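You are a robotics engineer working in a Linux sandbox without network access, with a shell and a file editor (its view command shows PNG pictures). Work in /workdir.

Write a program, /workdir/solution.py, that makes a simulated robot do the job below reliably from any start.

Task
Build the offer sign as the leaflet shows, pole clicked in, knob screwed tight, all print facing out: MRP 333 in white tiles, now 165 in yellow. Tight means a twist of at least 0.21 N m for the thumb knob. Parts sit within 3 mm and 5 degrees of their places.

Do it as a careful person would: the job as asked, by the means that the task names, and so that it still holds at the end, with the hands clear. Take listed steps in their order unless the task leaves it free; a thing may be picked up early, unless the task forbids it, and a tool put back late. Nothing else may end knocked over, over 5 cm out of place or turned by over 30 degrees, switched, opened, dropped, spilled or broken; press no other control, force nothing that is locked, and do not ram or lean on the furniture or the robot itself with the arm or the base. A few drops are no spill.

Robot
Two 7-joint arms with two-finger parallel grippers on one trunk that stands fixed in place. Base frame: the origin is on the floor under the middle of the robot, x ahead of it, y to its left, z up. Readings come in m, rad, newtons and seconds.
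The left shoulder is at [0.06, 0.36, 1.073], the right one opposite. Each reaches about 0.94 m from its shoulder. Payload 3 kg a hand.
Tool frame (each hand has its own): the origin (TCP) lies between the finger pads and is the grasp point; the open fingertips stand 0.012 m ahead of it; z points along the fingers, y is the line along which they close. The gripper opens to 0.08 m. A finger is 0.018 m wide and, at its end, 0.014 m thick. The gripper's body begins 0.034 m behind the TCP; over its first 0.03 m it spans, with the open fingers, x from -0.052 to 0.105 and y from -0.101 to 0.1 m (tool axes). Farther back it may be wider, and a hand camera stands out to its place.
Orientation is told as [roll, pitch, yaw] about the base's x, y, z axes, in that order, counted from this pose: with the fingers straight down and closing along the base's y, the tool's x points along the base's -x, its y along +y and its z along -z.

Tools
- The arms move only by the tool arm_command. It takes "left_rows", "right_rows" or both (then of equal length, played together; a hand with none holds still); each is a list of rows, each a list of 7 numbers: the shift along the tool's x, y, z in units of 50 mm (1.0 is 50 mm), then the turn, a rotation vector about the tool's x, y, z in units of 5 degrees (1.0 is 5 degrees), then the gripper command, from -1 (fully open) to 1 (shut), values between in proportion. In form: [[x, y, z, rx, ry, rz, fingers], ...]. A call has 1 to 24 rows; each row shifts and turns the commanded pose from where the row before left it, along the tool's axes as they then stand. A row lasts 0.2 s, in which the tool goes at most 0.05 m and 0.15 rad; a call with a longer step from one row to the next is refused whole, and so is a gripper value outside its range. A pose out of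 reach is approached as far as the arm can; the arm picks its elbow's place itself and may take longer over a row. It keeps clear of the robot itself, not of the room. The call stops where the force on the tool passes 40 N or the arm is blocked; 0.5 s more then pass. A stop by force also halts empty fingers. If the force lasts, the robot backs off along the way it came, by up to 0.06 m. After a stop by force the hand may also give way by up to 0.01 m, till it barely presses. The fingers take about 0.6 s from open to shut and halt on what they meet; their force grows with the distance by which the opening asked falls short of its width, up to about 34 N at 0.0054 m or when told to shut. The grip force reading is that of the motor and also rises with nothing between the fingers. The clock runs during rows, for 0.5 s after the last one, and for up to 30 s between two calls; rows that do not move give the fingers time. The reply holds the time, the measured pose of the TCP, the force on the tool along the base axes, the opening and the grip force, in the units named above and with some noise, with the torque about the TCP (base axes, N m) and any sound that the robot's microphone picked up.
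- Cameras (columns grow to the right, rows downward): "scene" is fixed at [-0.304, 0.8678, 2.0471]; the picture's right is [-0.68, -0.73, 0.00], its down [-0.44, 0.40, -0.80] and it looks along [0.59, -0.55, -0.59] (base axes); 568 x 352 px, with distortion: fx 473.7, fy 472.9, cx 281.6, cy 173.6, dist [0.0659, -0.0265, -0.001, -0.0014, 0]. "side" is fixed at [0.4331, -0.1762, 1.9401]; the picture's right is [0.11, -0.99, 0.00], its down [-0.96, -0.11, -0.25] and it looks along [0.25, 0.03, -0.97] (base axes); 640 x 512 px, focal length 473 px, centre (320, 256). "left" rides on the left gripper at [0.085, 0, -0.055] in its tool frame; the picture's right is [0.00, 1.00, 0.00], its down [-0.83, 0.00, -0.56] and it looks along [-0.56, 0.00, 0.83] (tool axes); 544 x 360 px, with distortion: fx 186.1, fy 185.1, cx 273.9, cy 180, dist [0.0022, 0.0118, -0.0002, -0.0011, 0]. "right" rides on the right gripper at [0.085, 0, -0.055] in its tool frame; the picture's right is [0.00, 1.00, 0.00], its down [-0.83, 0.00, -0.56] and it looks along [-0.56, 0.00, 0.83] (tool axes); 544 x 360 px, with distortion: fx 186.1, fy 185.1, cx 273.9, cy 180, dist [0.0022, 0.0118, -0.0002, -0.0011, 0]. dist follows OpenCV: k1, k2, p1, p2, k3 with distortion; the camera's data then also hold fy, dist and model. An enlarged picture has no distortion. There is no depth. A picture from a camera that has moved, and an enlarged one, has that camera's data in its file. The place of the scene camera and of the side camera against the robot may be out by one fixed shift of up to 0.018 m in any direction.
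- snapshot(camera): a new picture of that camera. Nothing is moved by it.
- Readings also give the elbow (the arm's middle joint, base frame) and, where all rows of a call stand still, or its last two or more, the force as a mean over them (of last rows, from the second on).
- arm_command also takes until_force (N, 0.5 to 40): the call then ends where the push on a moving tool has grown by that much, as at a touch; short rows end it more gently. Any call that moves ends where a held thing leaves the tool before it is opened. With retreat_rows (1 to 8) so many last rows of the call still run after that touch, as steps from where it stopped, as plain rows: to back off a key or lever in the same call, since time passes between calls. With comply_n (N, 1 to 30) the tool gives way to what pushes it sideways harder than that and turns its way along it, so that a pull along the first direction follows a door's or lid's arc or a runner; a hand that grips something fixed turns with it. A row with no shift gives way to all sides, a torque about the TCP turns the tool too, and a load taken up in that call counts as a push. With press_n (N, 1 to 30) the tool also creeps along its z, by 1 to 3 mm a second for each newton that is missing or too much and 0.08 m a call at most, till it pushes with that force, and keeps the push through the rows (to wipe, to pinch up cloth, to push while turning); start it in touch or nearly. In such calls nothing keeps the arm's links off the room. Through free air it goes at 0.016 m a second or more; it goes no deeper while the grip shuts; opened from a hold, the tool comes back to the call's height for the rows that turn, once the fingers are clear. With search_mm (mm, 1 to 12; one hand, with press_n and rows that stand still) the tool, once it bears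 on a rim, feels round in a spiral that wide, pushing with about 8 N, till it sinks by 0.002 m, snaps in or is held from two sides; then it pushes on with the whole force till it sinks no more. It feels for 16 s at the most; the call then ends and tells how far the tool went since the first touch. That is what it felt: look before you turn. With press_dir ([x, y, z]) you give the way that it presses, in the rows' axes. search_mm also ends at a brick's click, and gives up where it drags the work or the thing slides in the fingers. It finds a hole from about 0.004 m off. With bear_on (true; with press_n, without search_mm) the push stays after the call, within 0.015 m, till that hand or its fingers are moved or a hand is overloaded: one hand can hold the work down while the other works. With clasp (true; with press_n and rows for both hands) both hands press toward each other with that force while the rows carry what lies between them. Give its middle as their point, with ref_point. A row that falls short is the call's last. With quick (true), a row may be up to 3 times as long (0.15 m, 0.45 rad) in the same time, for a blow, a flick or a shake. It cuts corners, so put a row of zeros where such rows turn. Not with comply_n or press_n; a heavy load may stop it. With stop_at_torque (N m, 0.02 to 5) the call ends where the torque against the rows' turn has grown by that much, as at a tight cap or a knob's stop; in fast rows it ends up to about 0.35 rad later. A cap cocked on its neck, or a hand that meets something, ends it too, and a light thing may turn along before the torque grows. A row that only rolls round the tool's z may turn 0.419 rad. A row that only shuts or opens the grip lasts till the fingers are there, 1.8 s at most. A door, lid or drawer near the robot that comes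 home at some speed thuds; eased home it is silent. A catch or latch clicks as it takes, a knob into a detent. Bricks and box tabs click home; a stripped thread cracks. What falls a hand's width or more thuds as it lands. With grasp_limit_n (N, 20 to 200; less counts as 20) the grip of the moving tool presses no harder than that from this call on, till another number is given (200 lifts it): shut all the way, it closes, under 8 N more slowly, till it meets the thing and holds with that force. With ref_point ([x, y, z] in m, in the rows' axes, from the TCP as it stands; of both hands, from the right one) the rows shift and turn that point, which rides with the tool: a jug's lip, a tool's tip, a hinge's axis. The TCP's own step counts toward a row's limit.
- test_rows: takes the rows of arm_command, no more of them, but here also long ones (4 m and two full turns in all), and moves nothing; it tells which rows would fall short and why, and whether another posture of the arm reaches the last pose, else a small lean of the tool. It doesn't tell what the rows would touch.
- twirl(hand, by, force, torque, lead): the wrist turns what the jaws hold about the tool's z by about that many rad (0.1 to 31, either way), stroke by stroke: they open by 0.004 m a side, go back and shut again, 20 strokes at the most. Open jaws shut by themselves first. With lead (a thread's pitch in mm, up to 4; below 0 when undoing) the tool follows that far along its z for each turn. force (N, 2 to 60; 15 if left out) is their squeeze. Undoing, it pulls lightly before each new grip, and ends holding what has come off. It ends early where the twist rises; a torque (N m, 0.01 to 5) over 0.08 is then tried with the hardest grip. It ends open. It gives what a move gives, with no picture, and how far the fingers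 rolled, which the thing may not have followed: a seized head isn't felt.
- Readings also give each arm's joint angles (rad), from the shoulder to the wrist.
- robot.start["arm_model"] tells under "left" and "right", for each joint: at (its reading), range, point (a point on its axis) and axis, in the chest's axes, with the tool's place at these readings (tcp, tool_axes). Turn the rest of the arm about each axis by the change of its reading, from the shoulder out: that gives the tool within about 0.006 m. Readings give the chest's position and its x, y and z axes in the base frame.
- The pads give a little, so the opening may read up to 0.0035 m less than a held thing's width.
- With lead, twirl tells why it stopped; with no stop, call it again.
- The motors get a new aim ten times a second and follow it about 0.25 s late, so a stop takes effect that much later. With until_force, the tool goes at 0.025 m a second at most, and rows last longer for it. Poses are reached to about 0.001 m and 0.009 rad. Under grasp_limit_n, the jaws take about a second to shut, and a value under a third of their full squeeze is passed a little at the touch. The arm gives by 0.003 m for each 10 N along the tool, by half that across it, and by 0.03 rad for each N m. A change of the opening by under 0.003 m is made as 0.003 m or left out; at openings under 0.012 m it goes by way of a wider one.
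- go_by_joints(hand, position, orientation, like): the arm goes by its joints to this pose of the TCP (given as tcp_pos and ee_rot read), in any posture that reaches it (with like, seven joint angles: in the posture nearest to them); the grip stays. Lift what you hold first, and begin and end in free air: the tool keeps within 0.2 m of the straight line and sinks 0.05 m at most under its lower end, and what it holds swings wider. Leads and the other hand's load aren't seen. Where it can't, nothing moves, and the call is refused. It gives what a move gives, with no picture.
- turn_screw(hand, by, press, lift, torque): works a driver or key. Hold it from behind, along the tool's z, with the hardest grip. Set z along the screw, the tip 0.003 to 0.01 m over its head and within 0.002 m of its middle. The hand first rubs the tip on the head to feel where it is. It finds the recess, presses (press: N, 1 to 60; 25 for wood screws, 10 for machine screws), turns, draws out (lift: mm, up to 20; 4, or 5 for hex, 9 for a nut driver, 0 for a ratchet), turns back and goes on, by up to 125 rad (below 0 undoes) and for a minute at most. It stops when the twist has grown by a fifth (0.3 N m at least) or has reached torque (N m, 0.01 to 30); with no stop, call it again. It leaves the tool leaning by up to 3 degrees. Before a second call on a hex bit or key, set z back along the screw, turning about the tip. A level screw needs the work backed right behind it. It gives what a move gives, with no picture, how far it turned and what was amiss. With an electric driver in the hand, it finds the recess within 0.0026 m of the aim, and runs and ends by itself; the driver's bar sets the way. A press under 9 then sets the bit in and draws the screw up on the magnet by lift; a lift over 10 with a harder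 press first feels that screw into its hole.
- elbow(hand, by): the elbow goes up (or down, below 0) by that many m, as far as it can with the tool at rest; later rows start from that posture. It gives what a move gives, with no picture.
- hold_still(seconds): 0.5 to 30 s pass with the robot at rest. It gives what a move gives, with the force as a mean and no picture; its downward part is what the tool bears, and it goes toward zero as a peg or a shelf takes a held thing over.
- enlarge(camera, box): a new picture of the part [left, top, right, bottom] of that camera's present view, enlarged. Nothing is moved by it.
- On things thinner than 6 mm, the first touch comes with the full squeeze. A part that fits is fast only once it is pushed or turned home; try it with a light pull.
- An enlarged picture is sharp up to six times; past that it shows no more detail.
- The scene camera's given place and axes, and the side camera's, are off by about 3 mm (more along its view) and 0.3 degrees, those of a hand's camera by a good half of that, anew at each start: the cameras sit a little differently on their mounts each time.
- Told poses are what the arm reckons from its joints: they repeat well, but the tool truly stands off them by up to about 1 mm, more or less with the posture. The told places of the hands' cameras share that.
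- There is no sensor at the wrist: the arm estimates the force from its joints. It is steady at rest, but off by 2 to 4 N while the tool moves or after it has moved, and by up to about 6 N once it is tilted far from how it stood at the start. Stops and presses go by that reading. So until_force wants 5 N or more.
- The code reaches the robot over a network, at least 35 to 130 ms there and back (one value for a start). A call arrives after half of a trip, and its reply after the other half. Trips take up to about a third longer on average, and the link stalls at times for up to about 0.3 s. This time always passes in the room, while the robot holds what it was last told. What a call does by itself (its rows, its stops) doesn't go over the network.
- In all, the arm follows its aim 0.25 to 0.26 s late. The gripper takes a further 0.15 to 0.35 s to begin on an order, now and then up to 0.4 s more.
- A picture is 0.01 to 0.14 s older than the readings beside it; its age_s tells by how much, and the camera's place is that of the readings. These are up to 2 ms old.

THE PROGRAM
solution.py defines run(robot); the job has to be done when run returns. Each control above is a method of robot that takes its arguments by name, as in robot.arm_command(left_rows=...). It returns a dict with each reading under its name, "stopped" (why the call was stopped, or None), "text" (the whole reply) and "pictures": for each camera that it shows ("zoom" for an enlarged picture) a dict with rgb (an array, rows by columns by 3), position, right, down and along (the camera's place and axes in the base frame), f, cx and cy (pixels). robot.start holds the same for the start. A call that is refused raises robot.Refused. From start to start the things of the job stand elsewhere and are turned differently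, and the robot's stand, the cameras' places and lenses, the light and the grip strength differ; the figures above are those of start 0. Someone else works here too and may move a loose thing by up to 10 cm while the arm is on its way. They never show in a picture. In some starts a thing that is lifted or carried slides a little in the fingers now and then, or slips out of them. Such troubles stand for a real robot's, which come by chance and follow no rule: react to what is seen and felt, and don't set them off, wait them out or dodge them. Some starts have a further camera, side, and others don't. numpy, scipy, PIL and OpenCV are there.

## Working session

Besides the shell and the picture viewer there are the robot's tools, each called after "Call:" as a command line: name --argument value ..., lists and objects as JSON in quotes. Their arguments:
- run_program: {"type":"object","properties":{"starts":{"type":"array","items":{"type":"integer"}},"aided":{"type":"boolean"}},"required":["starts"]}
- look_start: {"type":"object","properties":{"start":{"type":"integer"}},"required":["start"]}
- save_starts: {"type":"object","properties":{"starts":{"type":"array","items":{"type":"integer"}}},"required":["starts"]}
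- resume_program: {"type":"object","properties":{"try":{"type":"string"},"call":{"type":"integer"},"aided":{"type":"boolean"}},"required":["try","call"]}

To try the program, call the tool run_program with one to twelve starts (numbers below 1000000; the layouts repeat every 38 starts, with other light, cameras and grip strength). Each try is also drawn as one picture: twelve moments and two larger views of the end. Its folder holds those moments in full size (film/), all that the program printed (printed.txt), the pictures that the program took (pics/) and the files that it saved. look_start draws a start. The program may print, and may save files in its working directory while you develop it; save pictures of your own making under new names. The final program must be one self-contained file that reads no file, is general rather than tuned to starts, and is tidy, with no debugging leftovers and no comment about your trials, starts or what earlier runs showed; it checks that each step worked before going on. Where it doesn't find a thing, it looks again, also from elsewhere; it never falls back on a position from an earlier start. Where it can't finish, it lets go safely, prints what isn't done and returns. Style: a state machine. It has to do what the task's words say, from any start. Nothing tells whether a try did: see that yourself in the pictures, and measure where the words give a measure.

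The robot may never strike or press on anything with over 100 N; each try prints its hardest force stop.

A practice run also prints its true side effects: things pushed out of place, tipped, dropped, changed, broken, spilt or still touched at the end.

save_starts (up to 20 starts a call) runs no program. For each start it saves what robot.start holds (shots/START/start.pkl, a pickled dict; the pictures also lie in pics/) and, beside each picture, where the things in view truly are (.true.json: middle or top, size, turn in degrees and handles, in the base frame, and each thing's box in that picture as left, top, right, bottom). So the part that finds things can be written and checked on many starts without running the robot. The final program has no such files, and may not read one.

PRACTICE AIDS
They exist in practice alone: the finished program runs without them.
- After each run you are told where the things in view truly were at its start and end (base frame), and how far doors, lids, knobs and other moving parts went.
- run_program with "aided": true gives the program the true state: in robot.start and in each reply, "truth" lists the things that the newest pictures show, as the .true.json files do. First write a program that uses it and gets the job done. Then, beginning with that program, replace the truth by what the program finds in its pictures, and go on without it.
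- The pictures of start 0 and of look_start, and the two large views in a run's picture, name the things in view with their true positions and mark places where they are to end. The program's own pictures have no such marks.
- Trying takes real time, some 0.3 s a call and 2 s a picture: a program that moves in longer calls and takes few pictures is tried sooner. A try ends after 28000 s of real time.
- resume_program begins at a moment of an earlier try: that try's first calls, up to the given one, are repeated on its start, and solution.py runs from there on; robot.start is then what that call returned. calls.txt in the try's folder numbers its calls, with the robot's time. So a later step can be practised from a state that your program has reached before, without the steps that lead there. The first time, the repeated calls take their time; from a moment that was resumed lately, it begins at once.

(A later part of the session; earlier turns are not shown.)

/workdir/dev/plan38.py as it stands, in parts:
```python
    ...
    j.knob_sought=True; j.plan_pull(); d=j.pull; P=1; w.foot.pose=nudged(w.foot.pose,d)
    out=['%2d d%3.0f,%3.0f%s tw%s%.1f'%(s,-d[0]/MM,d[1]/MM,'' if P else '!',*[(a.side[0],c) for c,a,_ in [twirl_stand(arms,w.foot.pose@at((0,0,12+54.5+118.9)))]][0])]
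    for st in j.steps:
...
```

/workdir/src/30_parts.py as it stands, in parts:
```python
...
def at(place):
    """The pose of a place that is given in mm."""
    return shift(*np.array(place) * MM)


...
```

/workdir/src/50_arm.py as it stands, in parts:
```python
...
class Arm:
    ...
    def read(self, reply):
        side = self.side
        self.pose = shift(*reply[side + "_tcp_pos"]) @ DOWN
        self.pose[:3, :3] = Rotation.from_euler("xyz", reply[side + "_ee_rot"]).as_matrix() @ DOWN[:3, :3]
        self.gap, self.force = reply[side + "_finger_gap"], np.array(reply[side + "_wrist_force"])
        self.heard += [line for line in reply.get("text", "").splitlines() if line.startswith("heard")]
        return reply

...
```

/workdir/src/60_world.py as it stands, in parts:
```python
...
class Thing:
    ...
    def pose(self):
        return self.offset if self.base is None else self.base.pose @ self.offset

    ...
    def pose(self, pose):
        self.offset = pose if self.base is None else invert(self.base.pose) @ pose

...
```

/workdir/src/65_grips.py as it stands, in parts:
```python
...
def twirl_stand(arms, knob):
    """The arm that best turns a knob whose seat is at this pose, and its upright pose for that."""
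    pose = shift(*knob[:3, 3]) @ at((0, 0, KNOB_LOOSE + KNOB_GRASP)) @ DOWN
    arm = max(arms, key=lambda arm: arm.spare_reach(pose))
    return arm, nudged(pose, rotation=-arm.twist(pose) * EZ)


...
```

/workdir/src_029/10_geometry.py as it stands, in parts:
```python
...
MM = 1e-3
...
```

```bash
cd /workdir && python3 - <<'EOF'
s=open('dev/plan38.py').read()
s=s.replace("tw%s%.1f'%(s,-d[0]/MM,d[1]/MM,'' if P else '!',*[(a.side[0],c) for c,a,_ in [twirl_stand(arms,w.foot.pose@at((0,0,12+54.5+118.9)))]][0])]","tw%s'%(s,-d[0]/MM,d[1]/MM,'' if P else '!',twirl_stand(arms,w.foot.pose@at((0,0,12+54.5+118.9)))[0].side[0])]")
open('dev/plan38.py','w').write(s)
EOF
rm -f /tmp/p_*; (OMP_NUM_THREADS=1 python3 dev/plan38.py $(seq 0 18) > /tmp/p_a.txt 2>&1 & OMP_NUM_THREADS=1 python3 dev/plan38.py $(seq 19 37) > /tmp/p_b.txt 2>&1; wait); cat /tmp/p_*.txt | sed 's#/[0-9.]*##g' | cut -c1-170; which pyflakes flake8 pylint; python3 -c "import pyflakes" 
```

```text
 0 d 48,  0 twr R20  R17  R10  L28e L 0 > L28e L28e L28e R28e R35e R18  R 0  2s
 1 d 56,  0 twr R10  R 9  R27  L28e L 0 > L28e L28e L28e L28e L28e R18  R 0  2s
 2 d 64,  0 twl R20  R17  R20  L28e L 0 > L28e L28e L28e L28e L 0 > L28e R27  R36  13s
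 3 d 88,  0 twr R20  R 9  R10  L28e L 0 > L28e L28e L28e L28e L 0 > L28e R18  R 0  3s
 4 d 48,  0 twl R20  R17  R27  L28e L 0 > L28e L28e L28e L28e L28e R27  R 9  2s
 5 d 48, 20 twl R10  R17  R10  L28e L 9 > L28e L28e L28e L28e L28e R27  R 9  33s
 6 d 32,  0 twl R20  R17  R20  L28e L 0 > L28e L28e L28e L28e L28e L 9  R 9  6s
 7 d -0,  0 twl R10  R17  R10  L28e L42e L28e L28e L28e L28e L 0  R18  2s
 8 d -0,  0 twr R10  R 9  R10  L28e L28e L28e L28e L28e L28e L 9  R 0  2s
 9 d 40,  0 twr R10  R 9  R10  L28e L42e L49e R28e R28e L49e R18  R 0  2s
10 d -0,  0 twl R20  R17  L 0  L28e L42e L28e L28e L28e L28e L 0  R 9  2s
11 d -0,  0 twr R10  R 0  R10  L28e L35e L28e L28e R28e R28e R 9  R 0  2s
12 d 80,  0 twl R20  R17  R20  L28e L 0 > L28e L28e L28e L28e L 0 > L28e R27  R18  3s
13 d 64,  0 twr R20  R 9  R10  L28e L 0 > L28e L28e L28e L28e L28e R18  R 0  2s
14 d -0,  0 twl R20  R17  R40 > R40  L28e L 0 > L28e L28e L28e L28e L28e L 0  L18  4s
15 d -0,  0 twl R10  R17  R10  L28e L 0 > L28e L28e L28e L28e L28e L 0  R18  2s
16 d 32,  0 twr R20  R 9  R27  L28e L 0 > L28e L49e L35e R35e R35e R18  R 0  2s
17 d  8,  0 twl R20  R17  R20  L28e L28e L28e L28e L28e L28e L 0  L27  2s
18 d -0,  0 twl R20  L10  R20  L28e L28e L28e L28e L28e L28e L 0  R 9  2s
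19 d 56, 20 twl R30  R17  R40  L28e L 0 > L28e L28e L28e L28e L49e R27  R27  2s
20 d 64,  0 twr R20  R 9  --NONE-- L28e L 0 > L28e L28e L28e L28e L35e R18  R 0  14s
21 d -0,  0 twr R 0  R 0  R10  L28e L28e L28e L28e L28e L28e R 0  R 0  2s
22 d 16,  0 twl R20  R17  R10  L28e L28e L28e L28e L28e L28e L 0  R 9  2s
23 d 72,-20 twr R20  R17  R10  L28e L 0 > L28e L28e L28e L28e L 0 > L28e R18  R 0  3s
24 d -0,  0 twl R 0  R 0  R20  L28e L28e L28e L28e L28e L28e R 0  R 0  2s
25 d 32,  0 twl R10  R 9  R10  L28e L 0 > L28e L28e L28e L28e L28e R18  R 0  2s
26 d 40,  0 twr R10  R 9  R10  L28e L42e L28e L28e L28e R28e R18  R 9  2s
27 d -0,  0 twr R 0  R 0  R10  L28e L28e L28e L28e L28e L28e R 0  R 0  2s
28 d 64,-20 twr R20  R 9  R10  L28e L 0 > L28e L28e L28e L28e L 0 > L28e R18  R 0  2s
29 d 40,  0 twr R20  R 9  R10  L28e L 0 > L28e L28e L28e L28e L42e R18  R 0  2s
30 d -0,  0 twl R20  R17  R20  L28e L 0 > L28e L28e L28e L28e L28e L 0  L18  2s
31 d 16,  0 twl R20  R17  R40 > R40  L28e L 0 > L28e L28e L28e L28e L28e L18  R36  3s
32 d 48,  0 twl R20  R17  R20  L28e L 0 > L28e L28e L28e L28e L49e R27  R18  2s
33 d112,  0 twl R30  R17  R20  L28e L 0 > L28e L28e L28e L28e L 0 > L28e R27  R18  21s
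34 d -0,  0 twl R 0  R 0  L 0  L28e L28e L28e L28e L28e L28e L 0  R 0  3s
35 d 40,  0 twr R10  R 9  R10  L28e L35e L49e R28e R28e L49e R27  R 0  2s
36 d -0,  0 twr R 0  R 0  R 0  L28e L28e L28e L28e L28e L28e R 0  R 0  2s
37 d -0,  0 twr R 0  R 0  R 0  L28e L 0 > L28e L28e L28e L28e L28e R 0  R 0  2swhich: no pyflakes in (/usr/local/sbin:/usr/local/bin:/usr/sbin:/usr/bin:/sbin:/bin)
which: no flake8 in (/usr/local/sbin:/usr/local/bin:/usr/sbin:/usr/bin:/sbin:/bin)
which: no pylint in (/usr/local/sbin:/usr/local/bin:/usr/sbin:/usr/bin:/sbin:/bin)
Traceback (most recent call last):
  File "<string>", line 1, in <module>
    import pyflakes
ModuleNotFoundError: No module named 'pyflakes'
```

```bash
cd /workdir && cat > dev/names.py <<'EOF'
import symtable,builtins,ast,re,sys
src=open('/workdir/solution.py').read(); top=symtable.symtable(src,'s','exec'); G={s.get_name() for s in top.get_symbols() if s.is_assigned() or s.is_imported() or s.is_namespace()}
def walk(t):
    for s in t.get_symbols():
        if s.is_global() and s.is_referenced() and s.get_name() not in G and not hasattr(builtins,s.get_name()): print('undefined',s.get_name(),'in',t.get_name())
        if t.get_type()=='function' and s.is_local() and not s.is_referenced() and not s.is_parameter() and s.get_name()!='_' and not any(s.get_name() in [x.get_name() for x in c.get_symbols()] for c in t.get_children()): print('unused',s.get_name(),'in',t.get_name())
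    for c in t.get_children(): walk(c)
walk(top)
tree=ast.parse(src); defs={n.name for n in ast.walk(tree) if isinstance(n,(ast.FunctionDef,ast.ClassDef))}|G
for d in sorted(defs):
    if len(re.findall(r'\b'+d+r'\b',src))<2 and not d.startswith('__'): print('never used',d)
EOF
python3 dev/names.py
```

```text
unused side in finger_marks
unused grain in gradients
unused grad_x in edge_map
unused grad_y in edge_map
unused points in exposure
unused rough in find
unused level in find
unused blurs in fit
unused grip in follow
unused side in calibrate
unused forearm in room
unused top in detours
unused back in detours
unused chance in detours
unused others in stops
unused upright in stops
unused lying in stops
unused legs in next_move
unused eye in stands
unused band in survey
unused taken in candidates
unused t in snap
unused key in truth_error
unused seats in save
never used resume
```

Call:
run_program --starts '[0,1,2,10,14,33]' --aided true

```text
start 0: the program ran to its end; ended at 839 s after 481 calls; force stops 0; side effects: none; picture: runs/031_start0/film.png
truly, at the start (base frame, m): sign foot middle [0.785, -0.107, 0.9], turned -101.0 degrees; sign frame middle [0.814, -0.353, 0.944], turned -90.0 degrees; name plate middle [0.695, -0.305, 0.906], turned -90.0 degrees; offer disc middle [0.715, -0.415, 0.929], turned -90.0 degrees; white number three tile middle [0.702, 0.299, 0.905], turned -90.0 degrees; white number three tile middle [0.702, 0.185, 0.905], turned -90.0 degrees; white number three tile middle [0.702, 0.071, 0.905], turned -90.0 degrees; yellow number one tile middle [0.758, 0.185, 0.914], turned -90.0 degrees; yellow number six tile middle [0.758, 0.071, 0.914], turned -90.0 degrees; yellow number five tile middle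 [0.758, 0.299, 0.914], turned -90.0 degrees; sign pole middle [0.85, -0.493, 0.974], turned -90.0 degrees; thumb knob middle [0.657, -0.395, 0.888], turned -45.0 degrees; white number eight tile middle [0.702, 0.242, 0.905], turned -90.0 degrees; white number two tile middle [0.702, 0.128, 0.905], turned -90.0 degrees; yellow number seven tile middle [0.758, 0.242, 0.914], turned -90.0 degrees; yellow number eight tile middle [0.758, 0.128, 0.914], turned -90.0 degrees
truly, at the end (base frame, m): sign foot middle [0.729, -0.108, 0.9], turned -101.0 degrees; sign frame middle [0.74, -0.11, 1.003], turned -101.0 degrees; name plate middle [0.758, -0.07, 1.071], turned -101.0 degrees; offer disc middle [0.738, -0.178, 1.094], turned -101.0 degrees; white number three tile middle [0.726, -0.113, 1.028], turned -101.0 degrees; white number three tile middle [0.712, -0.187, 1.028], turned -101.0 degrees; white number three tile middle [0.719, -0.15, 1.028], turned -101.0 degrees; yellow number one tile middle [0.708, -0.086, 0.977], turned -101.0 degrees; yellow number six tile middle [0.697, -0.133, 0.977], turned -101.0 degrees; yellow number five tile middle [0.689, -0.18, 0.977], turned -101.0 degrees; sign pole middle [0.77, -0.116, 0.979], turned -101.0 degrees; thumb knob middle [0.77, -0.116, 1.073], turned -65.0 degrees
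truly, parts that move: spray bottle trigger turns from 0 (shut) to 20 (open) degrees: -0 at the start, -0 to -0 on the way, -0 at the end
The sign is built.

start 1: the program ran to its end; ended at 819 s after 464 calls; force stops 0; side effects: none; picture: runs/031_start1/film.png
truly, at the start (base frame, m): sign foot middle [0.759, -0.046, 0.9], turned -91.0 degrees; sign frame middle [0.761, -0.287, 0.944], turned -93.0 degrees; name plate middle [0.644, -0.234, 0.906], turned -93.0 degrees; offer disc middle [0.659, -0.344, 0.929], turned -93.0 degrees; white number three tile middle [0.652, 0.349, 0.905], turned -90.0 degrees; white number three tile middle [0.652, 0.235, 0.905], turned -90.0 degrees; white number three tile middle [0.652, 0.121, 0.905], turned -90.0 degrees; yellow number one tile middle [0.708, 0.235, 0.914], turned -90.0 degrees; yellow number six tile middle [0.708, 0.121, 0.914], turned -90.0 degrees; yellow number five tile middle [0.708, 0.349, 0.914], turned -90.0 degrees; sign pole middle [0.79, -0.429, 0.974], turned -93.0 degrees; thumb knob middle [0.913, -0.4, 0.888], turned -25.0 degrees; white number two tile middle [0.652, 0.178, 0.905], turned -90.0 degrees; white number eight tile middle [0.652, 0.292, 0.905], turned -90.0 degrees; yellow number eight tile middle [0.708, 0.178, 0.914], turned -90.0 degrees; yellow number seven tile middle [0.708, 0.292, 0.914], turned -90.0 degrees
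truly, at the end (base frame, m): sign foot middle [0.708, -0.047, 0.9], turned -91.0 degrees; sign frame middle [0.718, -0.047, 1.003], turned -91.0 degrees; name plate middle [0.73, -0.004, 1.071], turned -91.0 degrees; offer disc middle [0.728, -0.113, 1.094], turned -90.0 degrees; white number three tile middle [0.705, -0.052, 1.028], turned -91.0 degrees; white number three tile middle [0.704, -0.09, 1.028], turned -91.0 degrees; white number three tile middle [0.704, -0.128, 1.028], turned -91.0 degrees; yellow number one tile middle [0.682, -0.028, 0.977], turned -91.0 degrees; yellow number six tile middle [0.681, -0.076, 0.976], turned -91.0 degrees; yellow number five tile middle [0.68, -0.124, 0.976], turned -91.0 degrees; sign pole middle [0.75, -0.048, 0.979], turned -91.0 degrees; thumb knob middle [0.75, -0.048, 1.073], turned -60.0 degrees; white number eight tile middle [0.653, 0.292, 0.905], turned -90.0 degrees
truly, parts that move: spray bottle trigger turns from 0 (shut) to 20 (open) degrees: -0 at the start, -0 to -0 on the way, -0 at the end
The sign is built.

start 2: the program ran to its end; ended at 959 s after 527 calls; force stops 0; side effects: none; picture: runs/031_start2/film.png
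truly, at the start (base frame, m): sign foot middle [0.764, 0.04, 0.9], turned -75.0 degrees; sign frame middle [0.814, -0.203, 0.944], turned -90.0 degrees; name plate middle [0.695, -0.155, 0.906], turned -90.0 degrees; offer disc middle [0.715, -0.265, 0.929], turned -90.0 degrees; white number three tile middle [0.702, 0.449, 0.905], turned -90.0 degrees; white number three tile middle [0.702, 0.335, 0.905], turned -90.0 degrees; white number three tile middle [0.702, 0.221, 0.905], turned -90.0 degrees; yellow number one tile middle [0.758, 0.335, 0.914], turned -90.0 degrees; yellow number six tile middle [0.758, 0.221, 0.914], turned -90.0 degrees; yellow number five tile middle [0.758, 0.449, 0.914], turned -90.0 degrees; sign pole middle [0.85, -0.343, 0.974], turned -90.0 degrees; thumb knob middle [0.882, -0.422, 0.888], turned 46.0 degrees; white number eight tile middle [0.702, 0.392, 0.905], turned -90.0 degrees; white number two tile middle [0.702, 0.278, 0.905], turned -90.0 degrees; yellow number seven tile middle [0.758, 0.392, 0.914], turned -90.0 degrees; number tile holder middle [0.73, 0.335, 0.887], turned -90.0 degrees
truly, at the end (base frame, m): sign foot middle [0.697, 0.047, 0.9], turned -74.0 degrees; sign frame middle [0.707, 0.05, 1.003], turned -73.0 degrees; name plate middle [0.705, 0.094, 1.071], turned -73.0 degrees; offer disc middle [0.735, -0.011, 1.094], turned -73.0 degrees; white number three tile middle [0.696, 0.041, 1.028], turned -73.0 degrees; white number three tile middle [0.707, 0.005, 1.028], turned -74.0 degrees; white number three tile middle [0.718, -0.031, 1.028], turned -73.0 degrees; yellow number one tile middle [0.666, 0.057, 0.977], turned -74.0 degrees; yellow number six tile middle [0.68, 0.011, 0.977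], turned -73.0 degrees; yellow number five tile middle [0.694, -0.035, 0.977], turned -73.0 degrees; sign pole middle [0.737, 0.059, 0.979], turned -73.0 degrees; thumb knob middle [0.737, 0.059, 1.073], turned 39.0 degrees; white number eight tile middle [0.703, 0.391, 0.905], turned -89.0 degrees
truly, parts that move: spray bottle trigger turns from 0 (shut) to 20 (open) degrees: -0 at the start, -0 to -0 on the way, -0 at the end
Setback: the frame is not where it was.
The sign is built.

start 10: the program ran to its end; ended at 745 s after 412 calls; force stops 0; side effects: none; picture: runs/031_start10/film.png
truly, at the start (base frame, m): sign foot middle [0.656, 0.087, 0.9], turned -97.0 degrees; sign frame middle [0.679, -0.352, 0.942], turned 90.0 degrees; name plate middle [0.595, -0.105, 0.906], turned -90.0 degrees; offer disc middle [0.615, -0.215, 0.929], turned -90.0 degrees; white number three tile middle [0.602, 0.499, 0.905], turned -90.0 degrees; white number three tile middle [0.602, 0.385, 0.905], turned -90.0 degrees; white number three tile middle [0.602, 0.271, 0.905], turned -90.0 degrees; yellow number one tile middle [0.658, 0.385, 0.914], turned -90.0 degrees; yellow number six tile middle [0.658, 0.271, 0.914], turned -90.0 degrees; yellow number five tile middle [0.658, 0.499, 0.914], turned -90.0 degrees; sign pole middle [0.75, -0.293, 0.974], turned -90.0 degrees; thumb knob middle [0.536, -0.096, 0.888], turned -142.0 degrees; white number two tile middle [0.602, 0.328, 0.905], turned -90.0 degrees; white number eight tile middle [0.602, 0.442, 0.905], turned -90.0 degrees; yellow number eight tile middle [0.658, 0.328, 0.914], turned -90.0 degrees; yellow number seven tile middle [0.658, 0.442, 0.914], turned -90.0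 degrees
truly, at the end (base frame, m): sign foot middle [0.656, 0.087, 0.9], turned -97.0 degrees; sign frame middle [0.666, 0.086, 1.003], turned -97.0 degrees; name plate middle [0.682, 0.127, 1.071], turned -97.0 degrees; offer disc middle [0.669, 0.018, 1.094], turned -97.0 degrees; white number three tile middle [0.653, 0.082, 1.028], turned -97.0 degrees; white number three tile middle [0.648, 0.044, 1.028], turned -97.0 degrees; white number three tile middle [0.644, 0.007, 1.028], turned -97.0 degrees; yellow number one tile middle [0.632, 0.11, 0.977], turned -97.0 degrees; yellow number six tile middle [0.626, 0.062, 0.977], turned -97.0 degrees; yellow number five tile middle [0.62, 0.014, 0.977], turned -97.0 degrees; sign pole middle [0.697, 0.082, 0.979], turned -97.0 degrees; thumb knob middle [0.697, 0.082, 1.073], turned -139.0 degrees; white number eight tile middle [0.602, 0.442, 0.905], turned -90.0 degrees; yellow number seven tile middle [0.658, 0.441, 0.914], turned -90.0 degrees; white number two tile middle [0.602, 0.328, 0.905], turned -90.0 degrees; number tile holder middle [0.63, 0.385, 0.887], turned -90.0 degrees
truly, parts that move: spray bottle trigger turns from 0 (shut) to 20 (open) degrees: -0 at the start, -0 to -0 on the way, -0 at the end
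solution.py:252: RuntimeWarning: invalid value encountered in sqrt
  spokes = np.cross(tangents, unit(sight)) * np.sqrt(1 - sine ** 2)[:, None] + unit(sight) * sine[:, None]
The sign is built.

start 14: the program ran to its end; ended at 1090 s after 538 calls; force stops 0; side effects: none; picture: runs/031_start14/film.png
truly, at the start (base frame, m): sign foot middle [0.674, 0.09, 0.9], turned -72.0 degrees; sign frame middle [0.717, -0.166, 0.944], turned -90.0 degrees; name plate middle [0.598, -0.118, 0.906], turned -90.0 degrees; offer disc middle [0.618, -0.228, 0.929], turned -90.0 degrees; white number three tile middle [0.602, 0.499, 0.905], turned -90.0 degrees; white number three tile middle [0.602, 0.385, 0.905], turned -90.0 degrees; white number three tile middle [0.602, 0.271, 0.905], turned -90.0 degrees; yellow number one tile middle [0.658, 0.385, 0.914], turned -90.0 degrees; yellow number six tile middle [0.658, 0.271, 0.914], turned -90.0 degrees; yellow number five tile middle [0.658, 0.499, 0.914], turned -90.0 degrees; sign pole middle [0.753, -0.306, 0.974], turned -90.0 degrees; thumb knob middle [0.656, -0.381, 0.888], turned 84.0 degrees; sign parts holder middle [0.673, -0.188, 0.895], turned -90.0 degrees; white number two tile middle [0.602, 0.328, 0.905], turned -90.0 degrees; sponge middle [0.835, -0.11, 0.892]; white number eight tile middle [0.602, 0.442, 0.905], turned -90.0 degrees
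truly, at the end (base frame, m): sign foot middle [0.674, 0.09, 0.9], turned -72.0 degrees; sign frame middle [0.684, 0.094, 1.003], turned -72.0 degrees; name plate middle [0.681, 0.138, 1.071], turned -72.0 degrees; offer disc middle [0.715, 0.035, 1.094], turned -72.0 degrees; white number three tile middle [0.674, 0.085, 1.028], turned -72.0 degrees; white number three tile middle [0.686, 0.048, 1.028], turned -72.0 degrees; white number three tile middle [0.697, 0.012, 1.028], turned -72.0 degrees; yellow number one tile middle [0.643, 0.1, 0.977], turned -72.0 degrees; yellow number six tile middle [0.658, 0.055, 0.977], turned -72.0 degrees; yellow number five tile middle [0.672, 0.008, 0.977], turned -72.0 degrees; sign pole middle [0.714, 0.103, 0.979], turned -72.0 degrees; thumb knob middle [0.714, 0.103, 1.073], turned 19.0 degrees; white number eight tile middle [0.602, 0.442, 0.905], turned -90.0 degrees; yellow number seven tile middle [0.658, 0.442, 0.914], turned -90.0 degrees; white number two tile middle [0.602, 0.328, 0.905], turned -90.0 degrees; number tile holder middle [0.63, 0.385, 0.887], turned -90.0 degrees
truly, parts that move: spray bottle trigger turns from 0 (shut) to 20 (open) degrees: -0 at the start, -0 to -0 on the way, -0 at the end
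Setback: the knob is not where it was.
solution.py:252: RuntimeWarning: invalid value encountered in sqrt
  spokes = np.cross(tangents, unit(sight)) * np.sqrt(1 - sine ** 2)[:, None] + unit(sight) * sine[:, None]
The sign is built.

start 33: the program ran to its end; ended at 934 s after 525 calls; force stops 1, the hardest at 40 N; side effects: none; picture: runs/031_start33/film.png
truly, at the start (base frame, m): sign foot middle [0.807, 0.075, 0.9], turned -92.0 degrees; sign frame middle [0.814, -0.153, 0.944], turned -90.0 degrees; name plate middle [0.695, -0.105, 0.906], turned -90.0 degrees; offer disc middle [0.715, -0.215, 0.929], turned -90.0 degrees; white number three tile middle [0.702, 0.499, 0.905], turned -90.0 degrees; white number three tile middle [0.702, 0.385, 0.905], turned -90.0 degrees; white number three tile middle [0.702, 0.271, 0.905], turned -90.0 degrees; yellow number one tile middle [0.758, 0.385, 0.914], turned -90.0 degrees; yellow number six tile middle [0.758, 0.271, 0.914], turned -90.0 degrees; yellow number five tile middle [0.758, 0.499, 0.914], turned -90.0 degrees; sign pole middle [0.85, -0.293, 0.974], turned -90.0 degrees; thumb knob middle [0.696, -0.384, 0.888], turned 174.0 degrees; sign parts holder middle [0.77, -0.175, 0.895], turned -90.0 degrees; white number two tile middle [0.702, 0.328, 0.905], turned -90.0 degrees; price card middle [1.016, -0.305, 1.215], turned -90.0 degrees; white number eight tile middle [0.702, 0.442, 0.905], turned -90.0 degrees
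truly, at the end (base frame, m): sign foot middle [0.692, 0.08, 0.9], turned -92.0 degrees; sign frame middle [0.702, 0.079, 1.003], turned -92.0 degrees; name plate middle [0.715, 0.122, 1.071], turned -92.0 degrees; offer disc middle [0.71, 0.014, 1.094], turned -92.0 degrees; white number three tile middle [0.689, 0.075, 1.028], turned -92.0 degrees; white number three tile middle [0.688, 0.036, 1.028], turned -92.0 degrees; white number three tile middle [0.686, -0.001, 1.028], turned -92.0 degrees; yellow number one tile middle [0.666, 0.1, 0.977], turned -92.0 degrees; yellow number six tile middle [0.664, 0.053, 0.977], turned -92.0 degrees; yellow number five tile middle [0.662, 0.004, 0.977], turned -92.0 degrees; sign pole middle [0.734, 0.078, 0.979], turned -92.0 degrees; thumb knob middle [0.733, 0.078, 1.073], turned 148.0 degrees; white number eight tile middle [0.702, 0.442, 0.905], turned -90.0 degrees; white number two tile middle [0.702, 0.328, 0.905], turned -90.0 degrees
truly, parts that move: spray bottle trigger turns from 0 (shut) to 20 (open) degrees: -0 at the start, -0 to -0 on the way, -0 at the end
The sign is built.
```

```bash
cd /workdir && cp -r src src_031; for s in 0 1 2 10 14 33; do echo "== $s"; grep -h "side \|NO SIDE\|held.* 2 \|FAILED\|SETBACK\|go failed\|stopped in.*\(passed\|40\|blocked\|force on\)" runs/031_start$s/log.txt | grep -v "^#" | cut -c1-150 | sed 's/^ *//' | awk '/ side /{printf "%s | ",substr($0,6);next}{print}' | sed 's/ moved / /;s/err //;s/span //;s/slant //;s/yaw //;s/bias //'; done
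```

```text
== 0
side 0.55 [ 0.8  0.2 -0.9] 288 68 -65 | o025 held pole 2 0.66/0.67 [ 0.1 -0.   0.3] 0.6deg  [1.9 0.4 0.3] h0 tilt0
NO SIDE VIEW 0.00
side 0.59 [-1.2 -0.  -0.3] 335 60 -64 | o038 held knob 2 0.64/0.64 [-0.5  0.1  0.1] 0.1deg  [-0.2  0.8  1.1] h-53 tilt0
side 0.67 [ 0.8  0.2 -0.3] 274 67 52 | o053 held yellow tile 2 0.68/0.68 [ 0.2 -0.   0.3] 0.8deg  [1.4 0.8 0.5] h-0 tilt1
side 0.40 [-1.5 -0.9 -0.2] 280 56 -60 | o088 held name plate 2 0.70/0.71 [0.2 1.5 0.5] 0.8deg  [-0.8 -0.3  0.8] h0 tilt1
side 0.61 [-0.9 -0.8  1.6] 272 78 -35 | o095 held disc 2 0.47/0.47 [-0.3  1.7  1.2] 0.9deg  [-1.4 -0.6  1.5] h0 tilt0
== 1
side 0.52 [1.3 0.6 0.8] 289 68 -65 | o024 held pole 2 0.70/0.70 [-1.   0.1 -0.2] 1.0deg  [ 2.  -0.6 -0.1] h-1 tilt0
NO SIDE VIEW 0.00
side 0.67 [-1.8  0.2  1.1] 271 84 -88 | o037 held knob 2 0.61/0.67 [ 0.4 -0.1  0.3] 0.3deg  [-0.9 -1.   0.4] h-57 tilt0
side 0.68 [ 0.3 -1.  -2.1] 274 67 52 | o052 held yellow tile 2 0.70/0.70 [ 0.  -0.2 -0. ] 0.5deg  [ 0.5 -1.  -0.6] h-0 tilt0
side 0.33 [-0.6 -0.4  0.4] 277 56 -52 | o087 held name plate 2 0.62/0.62 [-0.1  0.6 -0.1] 0.9deg  [-1.5  0.1  0.1] h1 tilt1
side 0.58 [-0.5 -0.7  1.2] 272 79 -26 | o094 held disc 2 0.68/0.68 [-0.  -0.5  0.2] 0.5deg  [-1.1 -0.4  0.7] h0 tilt0
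== 2
side 0.57 [-2.2 -1.2 -0.1] 288 68 -64 | o027 held pole 2 0.57/0.57 [-1.  -0.2  0.2] 0.7deg  [-0.5 -0.5 -0.1] h-1 tilt0
o030 fit frame 0.08 [ 0.6 -1.4  0.8] 2.4deg  [41.  29.2  1.8] h-3 tilt0 FAILED
SETBACK the frame is not where it was 
o031 fit frame 0.06 [ 1.7 -2.1  3.7] 1.3deg  [-64.1 281.9  62.3] h15 tilt0 FAILED
o032 fit frame 0.09 [ 0.9  0.2 -5.8] 2.1deg  [  47.2 -109.6   -5. ] h-1 tilt0 FAILED
side 0.55 [-1.  -0.4  1.3] 326 57 -85 | o039 held frame 2 0.51/0.51 [-0.6 -0.1 -0.7] 0.2deg  [ 0.6 -1.4  0.7] h-0 tilt0
side 0.45 [-1.  -0.5  0.3] 271 84 -64 | o046 held knob 2 0.50/0.50 [-0.4 -0.2 -0. ] 0.2deg  [-0.3 -0.1 -0. ] h-127 tilt0
side 0.76 [ 0.3  0.6 -0.4] 266 78 26 | o061 held yellow tile 2 0.69/0.73 [ 0.  -0.7 -0.4] 0.4deg  [ 0.2  0.7 -0.6] h-0 tilt0
side 0.69 [ 0.3  0.2 -0.2] 276 80 26 | o090 held white tile 2 0.59/0.59 [0.2 0.7 0.9] 1.0deg  [0.8 0.7 0.1] h1 tilt0
side 0.41 [-0.5 -0.7 -0.4] 278 56 -33 | o101 held name plate 2 0.53/0.54 [-0.3  1.7  0. ] 1.2deg  [-0.5 -0.   0.4] h1 tilt1
side 0.67 [-0.1 -0.9 -0.1] 272 78 -8 | o108 held disc 2 0.71/0.71 [-0.4  1.6 -0.1] 0.3deg  [-0.8 -0.7 -0.6] h0 tilt0
== 10
side 0.52 [1.2 0.2 0.1] 289 68 -65 | o022 held pole 2 0.66/0.65 [1.2 0.2 0. ] 0.4deg  [ 1.   0.6 -0. ] h-0 tilt0
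NO SIDE VIEW 0.00
side 0.51 [ 0.8 -1.  -0.5] 271 71 63 | o035 held knob 2 0.48/0.49 [ 1.   0.5 -0.4] 0.6deg  [ 1.3 -0.6  0.4] h61 tilt0
side 0.58 [ 1.  -0.6  0.4] 276 68 44 | o080 held name plate 2 0.58/0.58 [-0.  -0.   0.1] 0.4deg  [ 0.9 -0.5  1.3] h0 tilt0
side 0.52 [-0.3  0.5  0.7] 272 78 -7 | o087 held disc 2 0.42/0.43 [-1.1  1.1  0. ] 1.3deg  [-1.1 -0.9  1.2] h1 tilt0
== 14
side 0.61 [ 1.   0.4 -0.4] 289 68 -65 | o019 held pole 2 0.69/0.70 [-1.1  0.3  0.2] 0.7deg  [0.7 0.5 0.5] h1 tilt0
side 0.63 [ 0.   0.2 -1.6] 275 71 -84 | o026 held frame 2 0.44/0.44 [-0.9  0.2 -1.1] 0.4deg  [-0.9  1.9  1.3] h-0 tilt1
o033 fit knob 0.39 [0.2 0.  0.2] 0.1deg  [0.3 0.4 0.2] h180 tilt90 FAILED
SETBACK the knob is not where it was 
o034 fit knob 0.09 [0.7 0.  3.5] 0.3deg  [157.4 602.7 186.8] h-122 tilt90 FAILED
side 0.36 [ 0.5  0.5 -0.1] 333 84 -64 | o067 held knob 2 0.70/0.69 [ 2.7 -0.8  1.6] 1.2deg  [-0.9  0.5  1.2] h45 tilt2
side 0.69 [-1.4 -0.7  0. ] 275 67 52 | o082 held yellow tile 2 0.70/0.72 [0.4 0.3 0.4] 0.5deg  [-0.7 -0.   1.6] h-0 tilt0
side 0.55 [-0.  -0.3 -0.8] 268 80 44 | o117 held name plate 2 0.56/0.58 [ 0.5 -0.2 -0.7] 1.0deg  [-1.1  0.  -0.4] h0 tilt0
side 0.53 [-0.2 -0.1 -0.1] 273 79 18 | o124 held disc 2 0.67/0.67 [-0.1 -0.2 -0.5] 0.5deg  [-1.2 -0.6  0.6] h-0 tilt0
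== 33
left arm_command #83 ['stopped in row 1 (left hand): the force on the tool passed i'] [-2.1, 0.1, 0.1] 0.0248
side 0.57 [0.9 0.6 0.2] 288 68 -65 | o028 held pole 2 0.69/0.69 [-0.2  0.1  1.2] 0.4deg  [ 0.8  0.8 -0.5] h0 tilt0
NO SIDE VIEW 0.00
side 0.47 [ 0.5  0.3 -0.8] 272 72 -86 | o041 held knob 2 0.51/0.51 [0.2 0.4 0.5] 0.9deg  [ 0.9  1.1 -0.5] h105 tilt0
side 0.69 [-0.2  0.   0.8] 334 67 51 | o056 held yellow tile 2 0.60/0.61 [ 0.2 -0.5  1. ] 1.1deg  [-0.4  1.   0.2] h0 tilt0
side 0.66 [ 0.3  0.3 -0.6] 275 81 26 | o085 held white tile 2 0.64/0.64 [ 0.3 -1.7  0.3] 0.4deg  [0.3 0.3 0.3] h1 tilt0
side 0.33 [ 0.6  0.6 -0.5] 277 56 -53 | o096 held name plate 2 0.54/0.54 [-0.   0.8  0.6] 0.4deg  [ 1.1  1.2 -0.2] h-0 tilt0
side 0.55 [-0.1 -0.5  0.9] 282 55 -52 | o103 held disc 2 0.73/0.73 [ 0.1 -0.   0.2] 0.2deg  [1.3 0.4 0. ] h-0 tilt0
```

View /workdir/runs/031_start33/film.png

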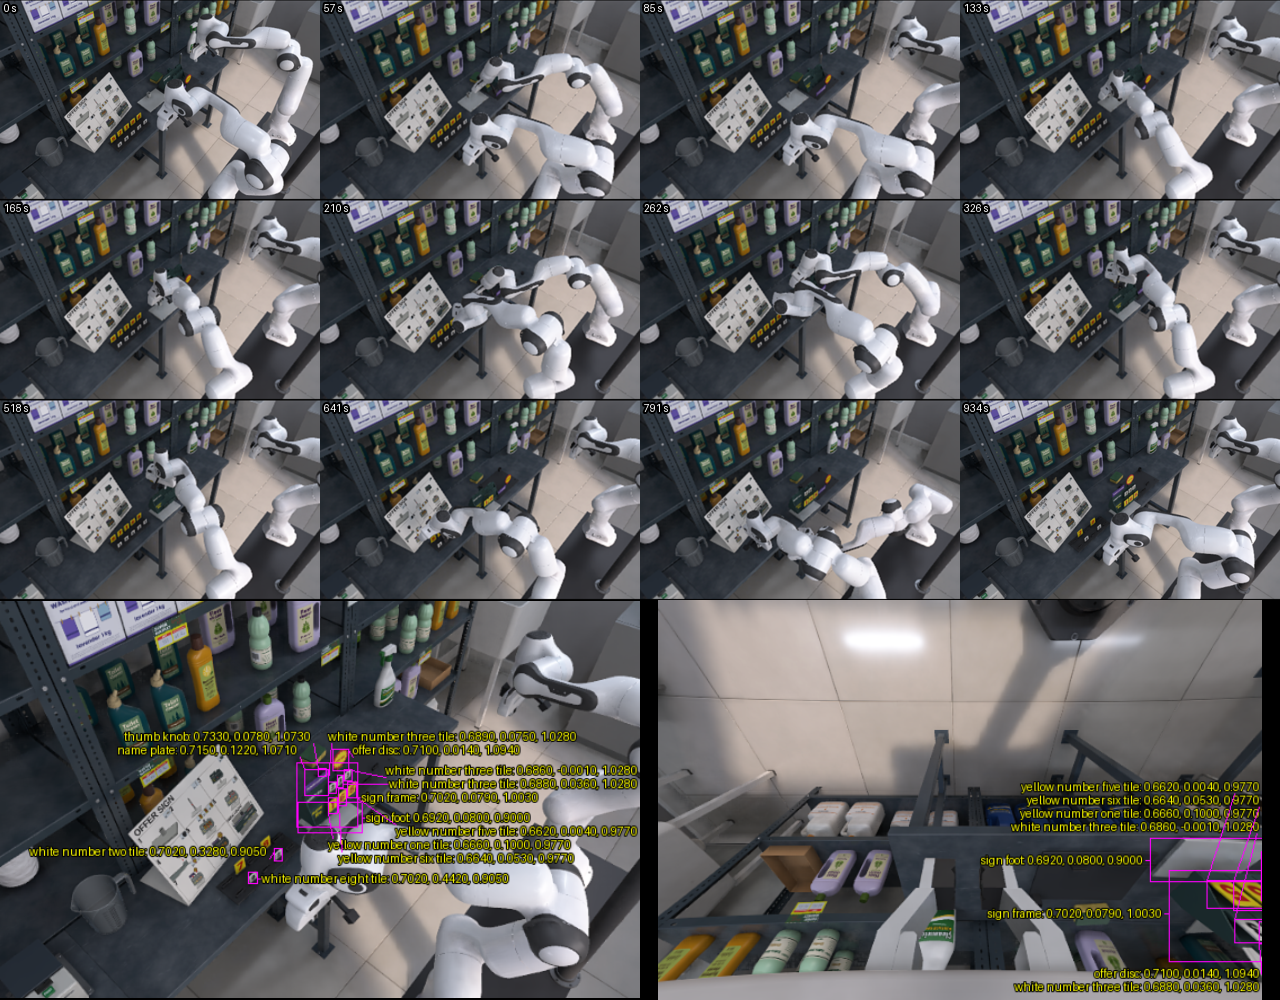

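```bash
cd /workdir && sed -n '/plan_pull/,/approach right pole/p' runs/031_start33/log.txt | cut -c1-160; sed -n '70,90p' runs/031_start33/calls.txt | tr '\n' ';'; echo; sed -n '/approach right knob/,/tighten/p' runs/031_start14/log.txt | cut -c1-150 | head -70; sed -n '/approach right frame/,/align/p' runs/031_start2/log.txt | cut -c1-150 | head -22
```

```text
#37 81s/213s plan_pull 
      o013 find knob 0.55 [695.5 -383.9 876.0] h-6.0 t0.0  err [-0.5  0.1  0. ] h90 tilt0 5s
      o014 find knob 0.75 [695.4 -384.2 876.0] h9.0 t0.0  err [-0.6 -0.2  0. ] h105 tilt0 1s
      look_for knob True 0.80  err [-0.4 -0.1 -0.2] h105 tilt0
#43 93s/252s approach left foot  lean 20 cost 0.31 -> station
      o015 fit foot 0.56 moved [ 0.9 -0.  -0.1] 0.1deg  err [ 0.   1.  -0.3] h-0 tilt0 
      o016 fit foot 0.59 moved [ 0.1  0.7 -0.1] 0.3deg  err [ 0.2  1.7 -0.4] h-0 tilt0 
#49 127s/273s grasp 
      gap 24.8
#54 133s/277s drag [-112.    0.    0.]
      o017 fit foot 0.34 moved [ 7.1 -0.6 -0. ] 0.1deg  err [-8.2  1.3 -0.5] h-0 tilt0 
#58 141s/291s plan_pull 
#58 141s/294s approach left foot  lean 0 cost 0.00 -> station
      o018 fit foot 0.34 moved [3.  0.1 0.1] 0.1deg  err [-5.2  1.4 -0.3] h-0 tilt0 
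      o019 fit foot 0.39 moved [-1.  -0.4  0.1] 0.1deg  err [-6.2  0.9 -0.2] h-0 tilt0 
#62 147s/299s grasp 
      gap 24.8
#69 154s/304s drag [-8.  0.  0.]
      o020 fit foot 0.64 moved [ 7.1 -0.2  0.2] 0.3deg  err [-0.   0.6 -0. ] h-0 tilt0 
#73 158s/310s plan_pull 
#73 158s/313s approach left foot  lean 0 cost 0.00 -> station
      o021 fit foot 0.60 moved [-0.5  0.1 -0.4] 0.0deg  err [-0.5  0.7 -0.5] h-0 tilt0 
      o022 fit foot 0.55 moved [ 0.5  0.3 -0.1] 0.1deg  err [-0.   1.  -0.5] h-0 tilt0 
#77 164s/317s grasp 
       left arm_command #83 ['stopped in row 1 (left hand): the force on the tool passed i'] [-2.1, 0.1, 0.1] 0.0248
      gap 24.8
#83 169s/324s drag [-8.  0.  0.]
      o023 fit foot 0.64 moved [ 3.5 -0.7  0.6] 0.0deg  err [0.3 0.5 0.1] h-0 tilt0 
#87 173s/329s approach right pole  lean 30 cost 0.32 -> foot
70 155.3 s arm_command;71 157.0 s arm_command;72 158.2 s arm_command;73 158.3 s enlarge;74 162.1 s arm_command;75 162.2 s enlarge;76 163.7 s arm_command;77 163.8 s enlarge;78 164.7 s arm_command;79 165.4 s arm_command;80 166.3 s arm_command;81 167.1 s arm_command;82 168.3 s arm_command;83 169.3 s arm_command;84 170.6 s arm_command;85 172.2 s arm_command;86 173.4 s arm_command;87 173.5 s enlarge;88 177.4 s arm_command;89 181.1 s arm_command;90 182.3 s arm_command;
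#103 184s/340s approach right knob  lean 40 cost 0.75 -> station
      o029 fit knob 0.73 moved [-1.1  0.5  0.1] 0.0deg  err [-0.2  0.5  0.5] h-177 tilt180 
      o030 fit knob 0.73 moved [0.  0.2 0.1] 0.0deg  err [-0.1  0.7  0.6] h-177 tilt180 
#111 207s/358s grasp 
      gap 27.0
#119 215s/364s carry 
#121 223s/376s align 
      o031 held knob 1 0.75/0.75 moved [-0.  -0.   0.8] 0.1deg  err [-0.1  0.9  1. ] h180 tilt90
#128 229s/383s insert 
       right arm_command #129 ['stopped in row 4 (right hand): touch; the commanded pose now'] [1.0, 0.0, 1.8] 0.027
      height 0.7 [1.  0.  1.8]
#129 230s/385s release 
#131 233s/387s approach right knob  lean 40 cost 0.75 -> frame
      o032 fit knob 0.42 moved [-2.2 -1.8  0.3] 0.2deg  err [0.1 0.4 0.1] h180 tilt90 
      o033 fit knob 0.39 moved [0.2 0.  0.2] 0.1deg  err [0.3 0.4 0.2] h180 tilt90 FAILED
   SETBACK the knob is not where it was 
#136 240s/394s recover 
#138 243s/395s search knob
      o034 fit knob 0.09 moved [0.7 0.  3.5] 0.3deg  err [157.4 602.7 186.8] h-122 tilt90 FAILED
      o035 find knob 0.21 [573.4 -498.7 889.8] h11.7 t90.0  err [ 4.7 -3.1 -0.2] h-128 tilt90 9s
      o036 find knob 0.18 [573.9 -498.7 889.8] h11.2 t90.0  err [ 5.2 -3.  -0.2] h-129 tilt90 3s
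      o037 find knob 0.27 [578.5 -506.6 889.8] h-36.6 t90.0  err [11.8 -1.4 -0.2] h-177 tilt90 8s
      o038 find knob 0.32 [578.9 -506.6 889.8] h-37.4 t90.0  err [12.4 -1.3 -0.2] h-177 tilt90 3s
      look_for knob False 0.38  err [11.8 -2.1 -0.3] h-177 tilt90
      o039 find knob 0.23 [521.7 -372.1 889.8] h-6.2 t90.0  err [-47.3 127.2  -0.2] h-146 tilt90 8s
      o040 find knob 0.11 [481.0 -346.6 889.8] h-130.3 t90.0  err [-68.3 160.5  -0.2] h90 tilt90 2s
      o041 find knob 0.23 [516.2 -455.5 889.8] h22.4 t90.0  err [-51.9  37.9  -0.2] h-118 tilt90 7s
      o042 find knob 0.19 [548.4 -487.2 876.0] h6.0 t0.0  err [-8.6 10.8 -2. ] h-134 tilt90 2s
      o043 find knob 0.15 [738.6 -650.5 889.8] h60.7 t90.0  err [ 175.8 -163.    -0.2] h-79 tilt90 8s
      o044 find knob 0.35 [489.8 -422.2 889.8] h-167.7 t90.0  err [-55.5  78.3  -0.2] h52 tilt90 8s
      o045 find knob 0.18 [486.3 -440.5 889.8] h-116.2 t90.0  err [-65.4  68.3  -0.2] h104 tilt90 2s
      o046 find knob 0.52 [549.0 -489.9 889.8] h139.0 t90.0  err [ 1.1  0.2 -0.2] h-1 tilt90 8s
      o047 find knob 0.20 [556.9 -492.0 900.0] h6.0 t180.0  err [-0.1  6.  -2. ] h-134 tilt90 3s
      find knob nothing
      o048 find knob 0.28 [756.0 -270.8 901.8] h88.0 t90.0  err [198.6 215.2  11.8] h-52 tilt90 9s
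      o049 find knob 0.28 [754.6 -269.8 897.8] h81.8 t90.0  err [195.9 216.3   7.8] h-58 tilt90 3s
      o050 find knob 0.18 [592.5 -69.6 897.8] h-6.2 t90.0  err [ 23.6 429.6   7.8] h-146 tilt90 9s
      o051 find knob 0.28 [583.1 -77.0 901.8] h-82.5 t90.0  err [ 24.5 432.9  11.8] h137 tilt90 3s
      look_for knob False 0.29  err [ 25.4 430.8  11.7] h133 tilt90
      o052 find knob 0.19 [569.6 -489.6 889.8] h35.4 t90.0  err [ 2.8  1.5 -0.2] h-105 tilt90 9s
      o053 find knob 0.19 [557.6 -489.4 889.8] h78.6 t90.0  err [-1.8 -3.2 -0.2] h-61 tilt90 3s
      o054 find knob 0.22 [602.5 -297.7 897.8] h88.9 t90.0  err [ 45.3 188.3   7.8] h-51 tilt90 9s
      o055 find knob 0.45 [564.4 -307.6 901.8] h180.0 t90.0  err [ 19.4 190.3  11.8] h40 tilt90 2s
      look_for knob False 0.36  err [ 19.4 191.1  11.8] h40 tilt90
      o056 find knob 0.21 [904.5 -441.5 901.8] h102.7 t90.0  err [350.1  44.8  11.8] h-37 tilt90 6s
      o057 find knob 0.30 [705.7 -331.5 901.8] h-92.5 t90.0  err [149.2 178.5  11.8] h128 tilt90 9s
      o058 find knob 0.38 [676.5 -331.8 897.8] h-90.6 t90.0  err [119.6 178.2   7.8] h129 tilt90 3s
      look_for knob False 0.39  err [120.  178.    7.7] h130 tilt90
      o059 find knob 0.22 [562.6 -69.6 897.8] h179.0 t90.0  err [ 17.6 428.1   7.8] h39 tilt90 9s
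      o060 find knob 0.27 [580.3 -80.2 901.8] h-83.3 t90.0  err [ 21.9 429.7  11.8] h137 tilt90 3s
      look_for knob False 0.31  err [ 22.1 429.6  11.8] h135 tilt90
      o061 find knob 0.50 [548.9 -489.4 889.8] h139.7 t90.0  err [ 1.   0.9 -0.2] h-0 tilt90 9s
      o062 find knob 0.72 [549.3 -489.8 889.8] h140.1 t90.0  err [ 1.5  0.5 -0.2] h0 tilt90 3s
      look_for knob True 0.80  err [1.3 0.4 0.2] h0 tilt90
#212 486s/725s approach right knob  lean 40 cost 0.75 -> frame
      o063 fit knob 0.44 moved [-1.3 -0.3  0.1] 0.2deg  err [0.1 0.1 0.3] h-0 tilt90 
      o064 fit knob 0.44 moved [0.1 0.3 0.1] 0.2deg  err [0.1 0.4 0.4] h0 tilt90 
#216 495s/730s grasp 
      gap 26.6
#224 503s/736s carry 
#226 510s/746s align 
      o065 fit frame 0.60 moved [-0.6  0.1  0.5] 0.1deg  err [-1.1  1.3  1.4] h-0 tilt1 
      o066 side 0.36 bias [ 0.5  0.5 -0.1] span 333 slant 84 yaw -64
      o067 held knob 2 0.70/0.69 moved [ 2.7 -0.8  1.6] 1.2deg  err [-0.9  0.5  1.2] h45 tilt2
#236 521s/763s insert 
       right arm_command #237 ['stopped in row 5 (right hand): touch; the commanded pose now'] [0.7, 0.4, 2.4] 0.0266
      height 5.6 [0.7 0.4 2.4]
#237 523s/766s release 
#239 526s/768s tighten 
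#111 205s/365s approach right frame  lean 17 cost 0.31 -> pole
      o030 fit frame 0.08 moved [ 0.6 -1.4  0.8] 2.4deg  err [41.  29.2  1.8] h-3 tilt0 FAILED
   SETBACK the frame is not where it was 
#116 218s/375s recover 
#118 220s/376s search frame
      o031 fit frame 0.06 moved [ 1.7 -2.1  3.7] 1.3deg  err [-64.1 281.9  62.3] h15 tilt0 FAILED
      o032 fit frame 0.09 moved [ 0.9  0.2 -5.8] 2.1deg  err [  47.2 -109.6   -5. ] h-1 tilt0 FAILED
      o033 find frame 0.48 [803.0 -234.1 884.0] h1.3 t0.0  err [-0.7 -0.8  0.5] h0 tilt0 4s
      o034 find frame 0.55 [803.3 -233.8 884.0] h1.4 t0.0  err [-0.4 -0.5  0.5] h0 tilt0 2s
      look_for frame True 0.64  err [-0.6 -0.5  1.1] h0 tilt0
#128 240s/400s approach right frame  lean 17 cost 0.31 -> pole
      o035 fit frame 0.62 moved [ 1.3 -1.1 -0.4] 0.3deg  err [ 0.6 -1.6  0.7] h0 tilt0 
      o036 fit frame 0.50 moved [-0.5  0.4  0.2] 0.0deg  err [ 0.2 -1.2  0.9] h0 tilt0 
#133 251s/407s grasp 
      gap 24.2
#141 259s/414s carry 
#142 264s/419s align 
```

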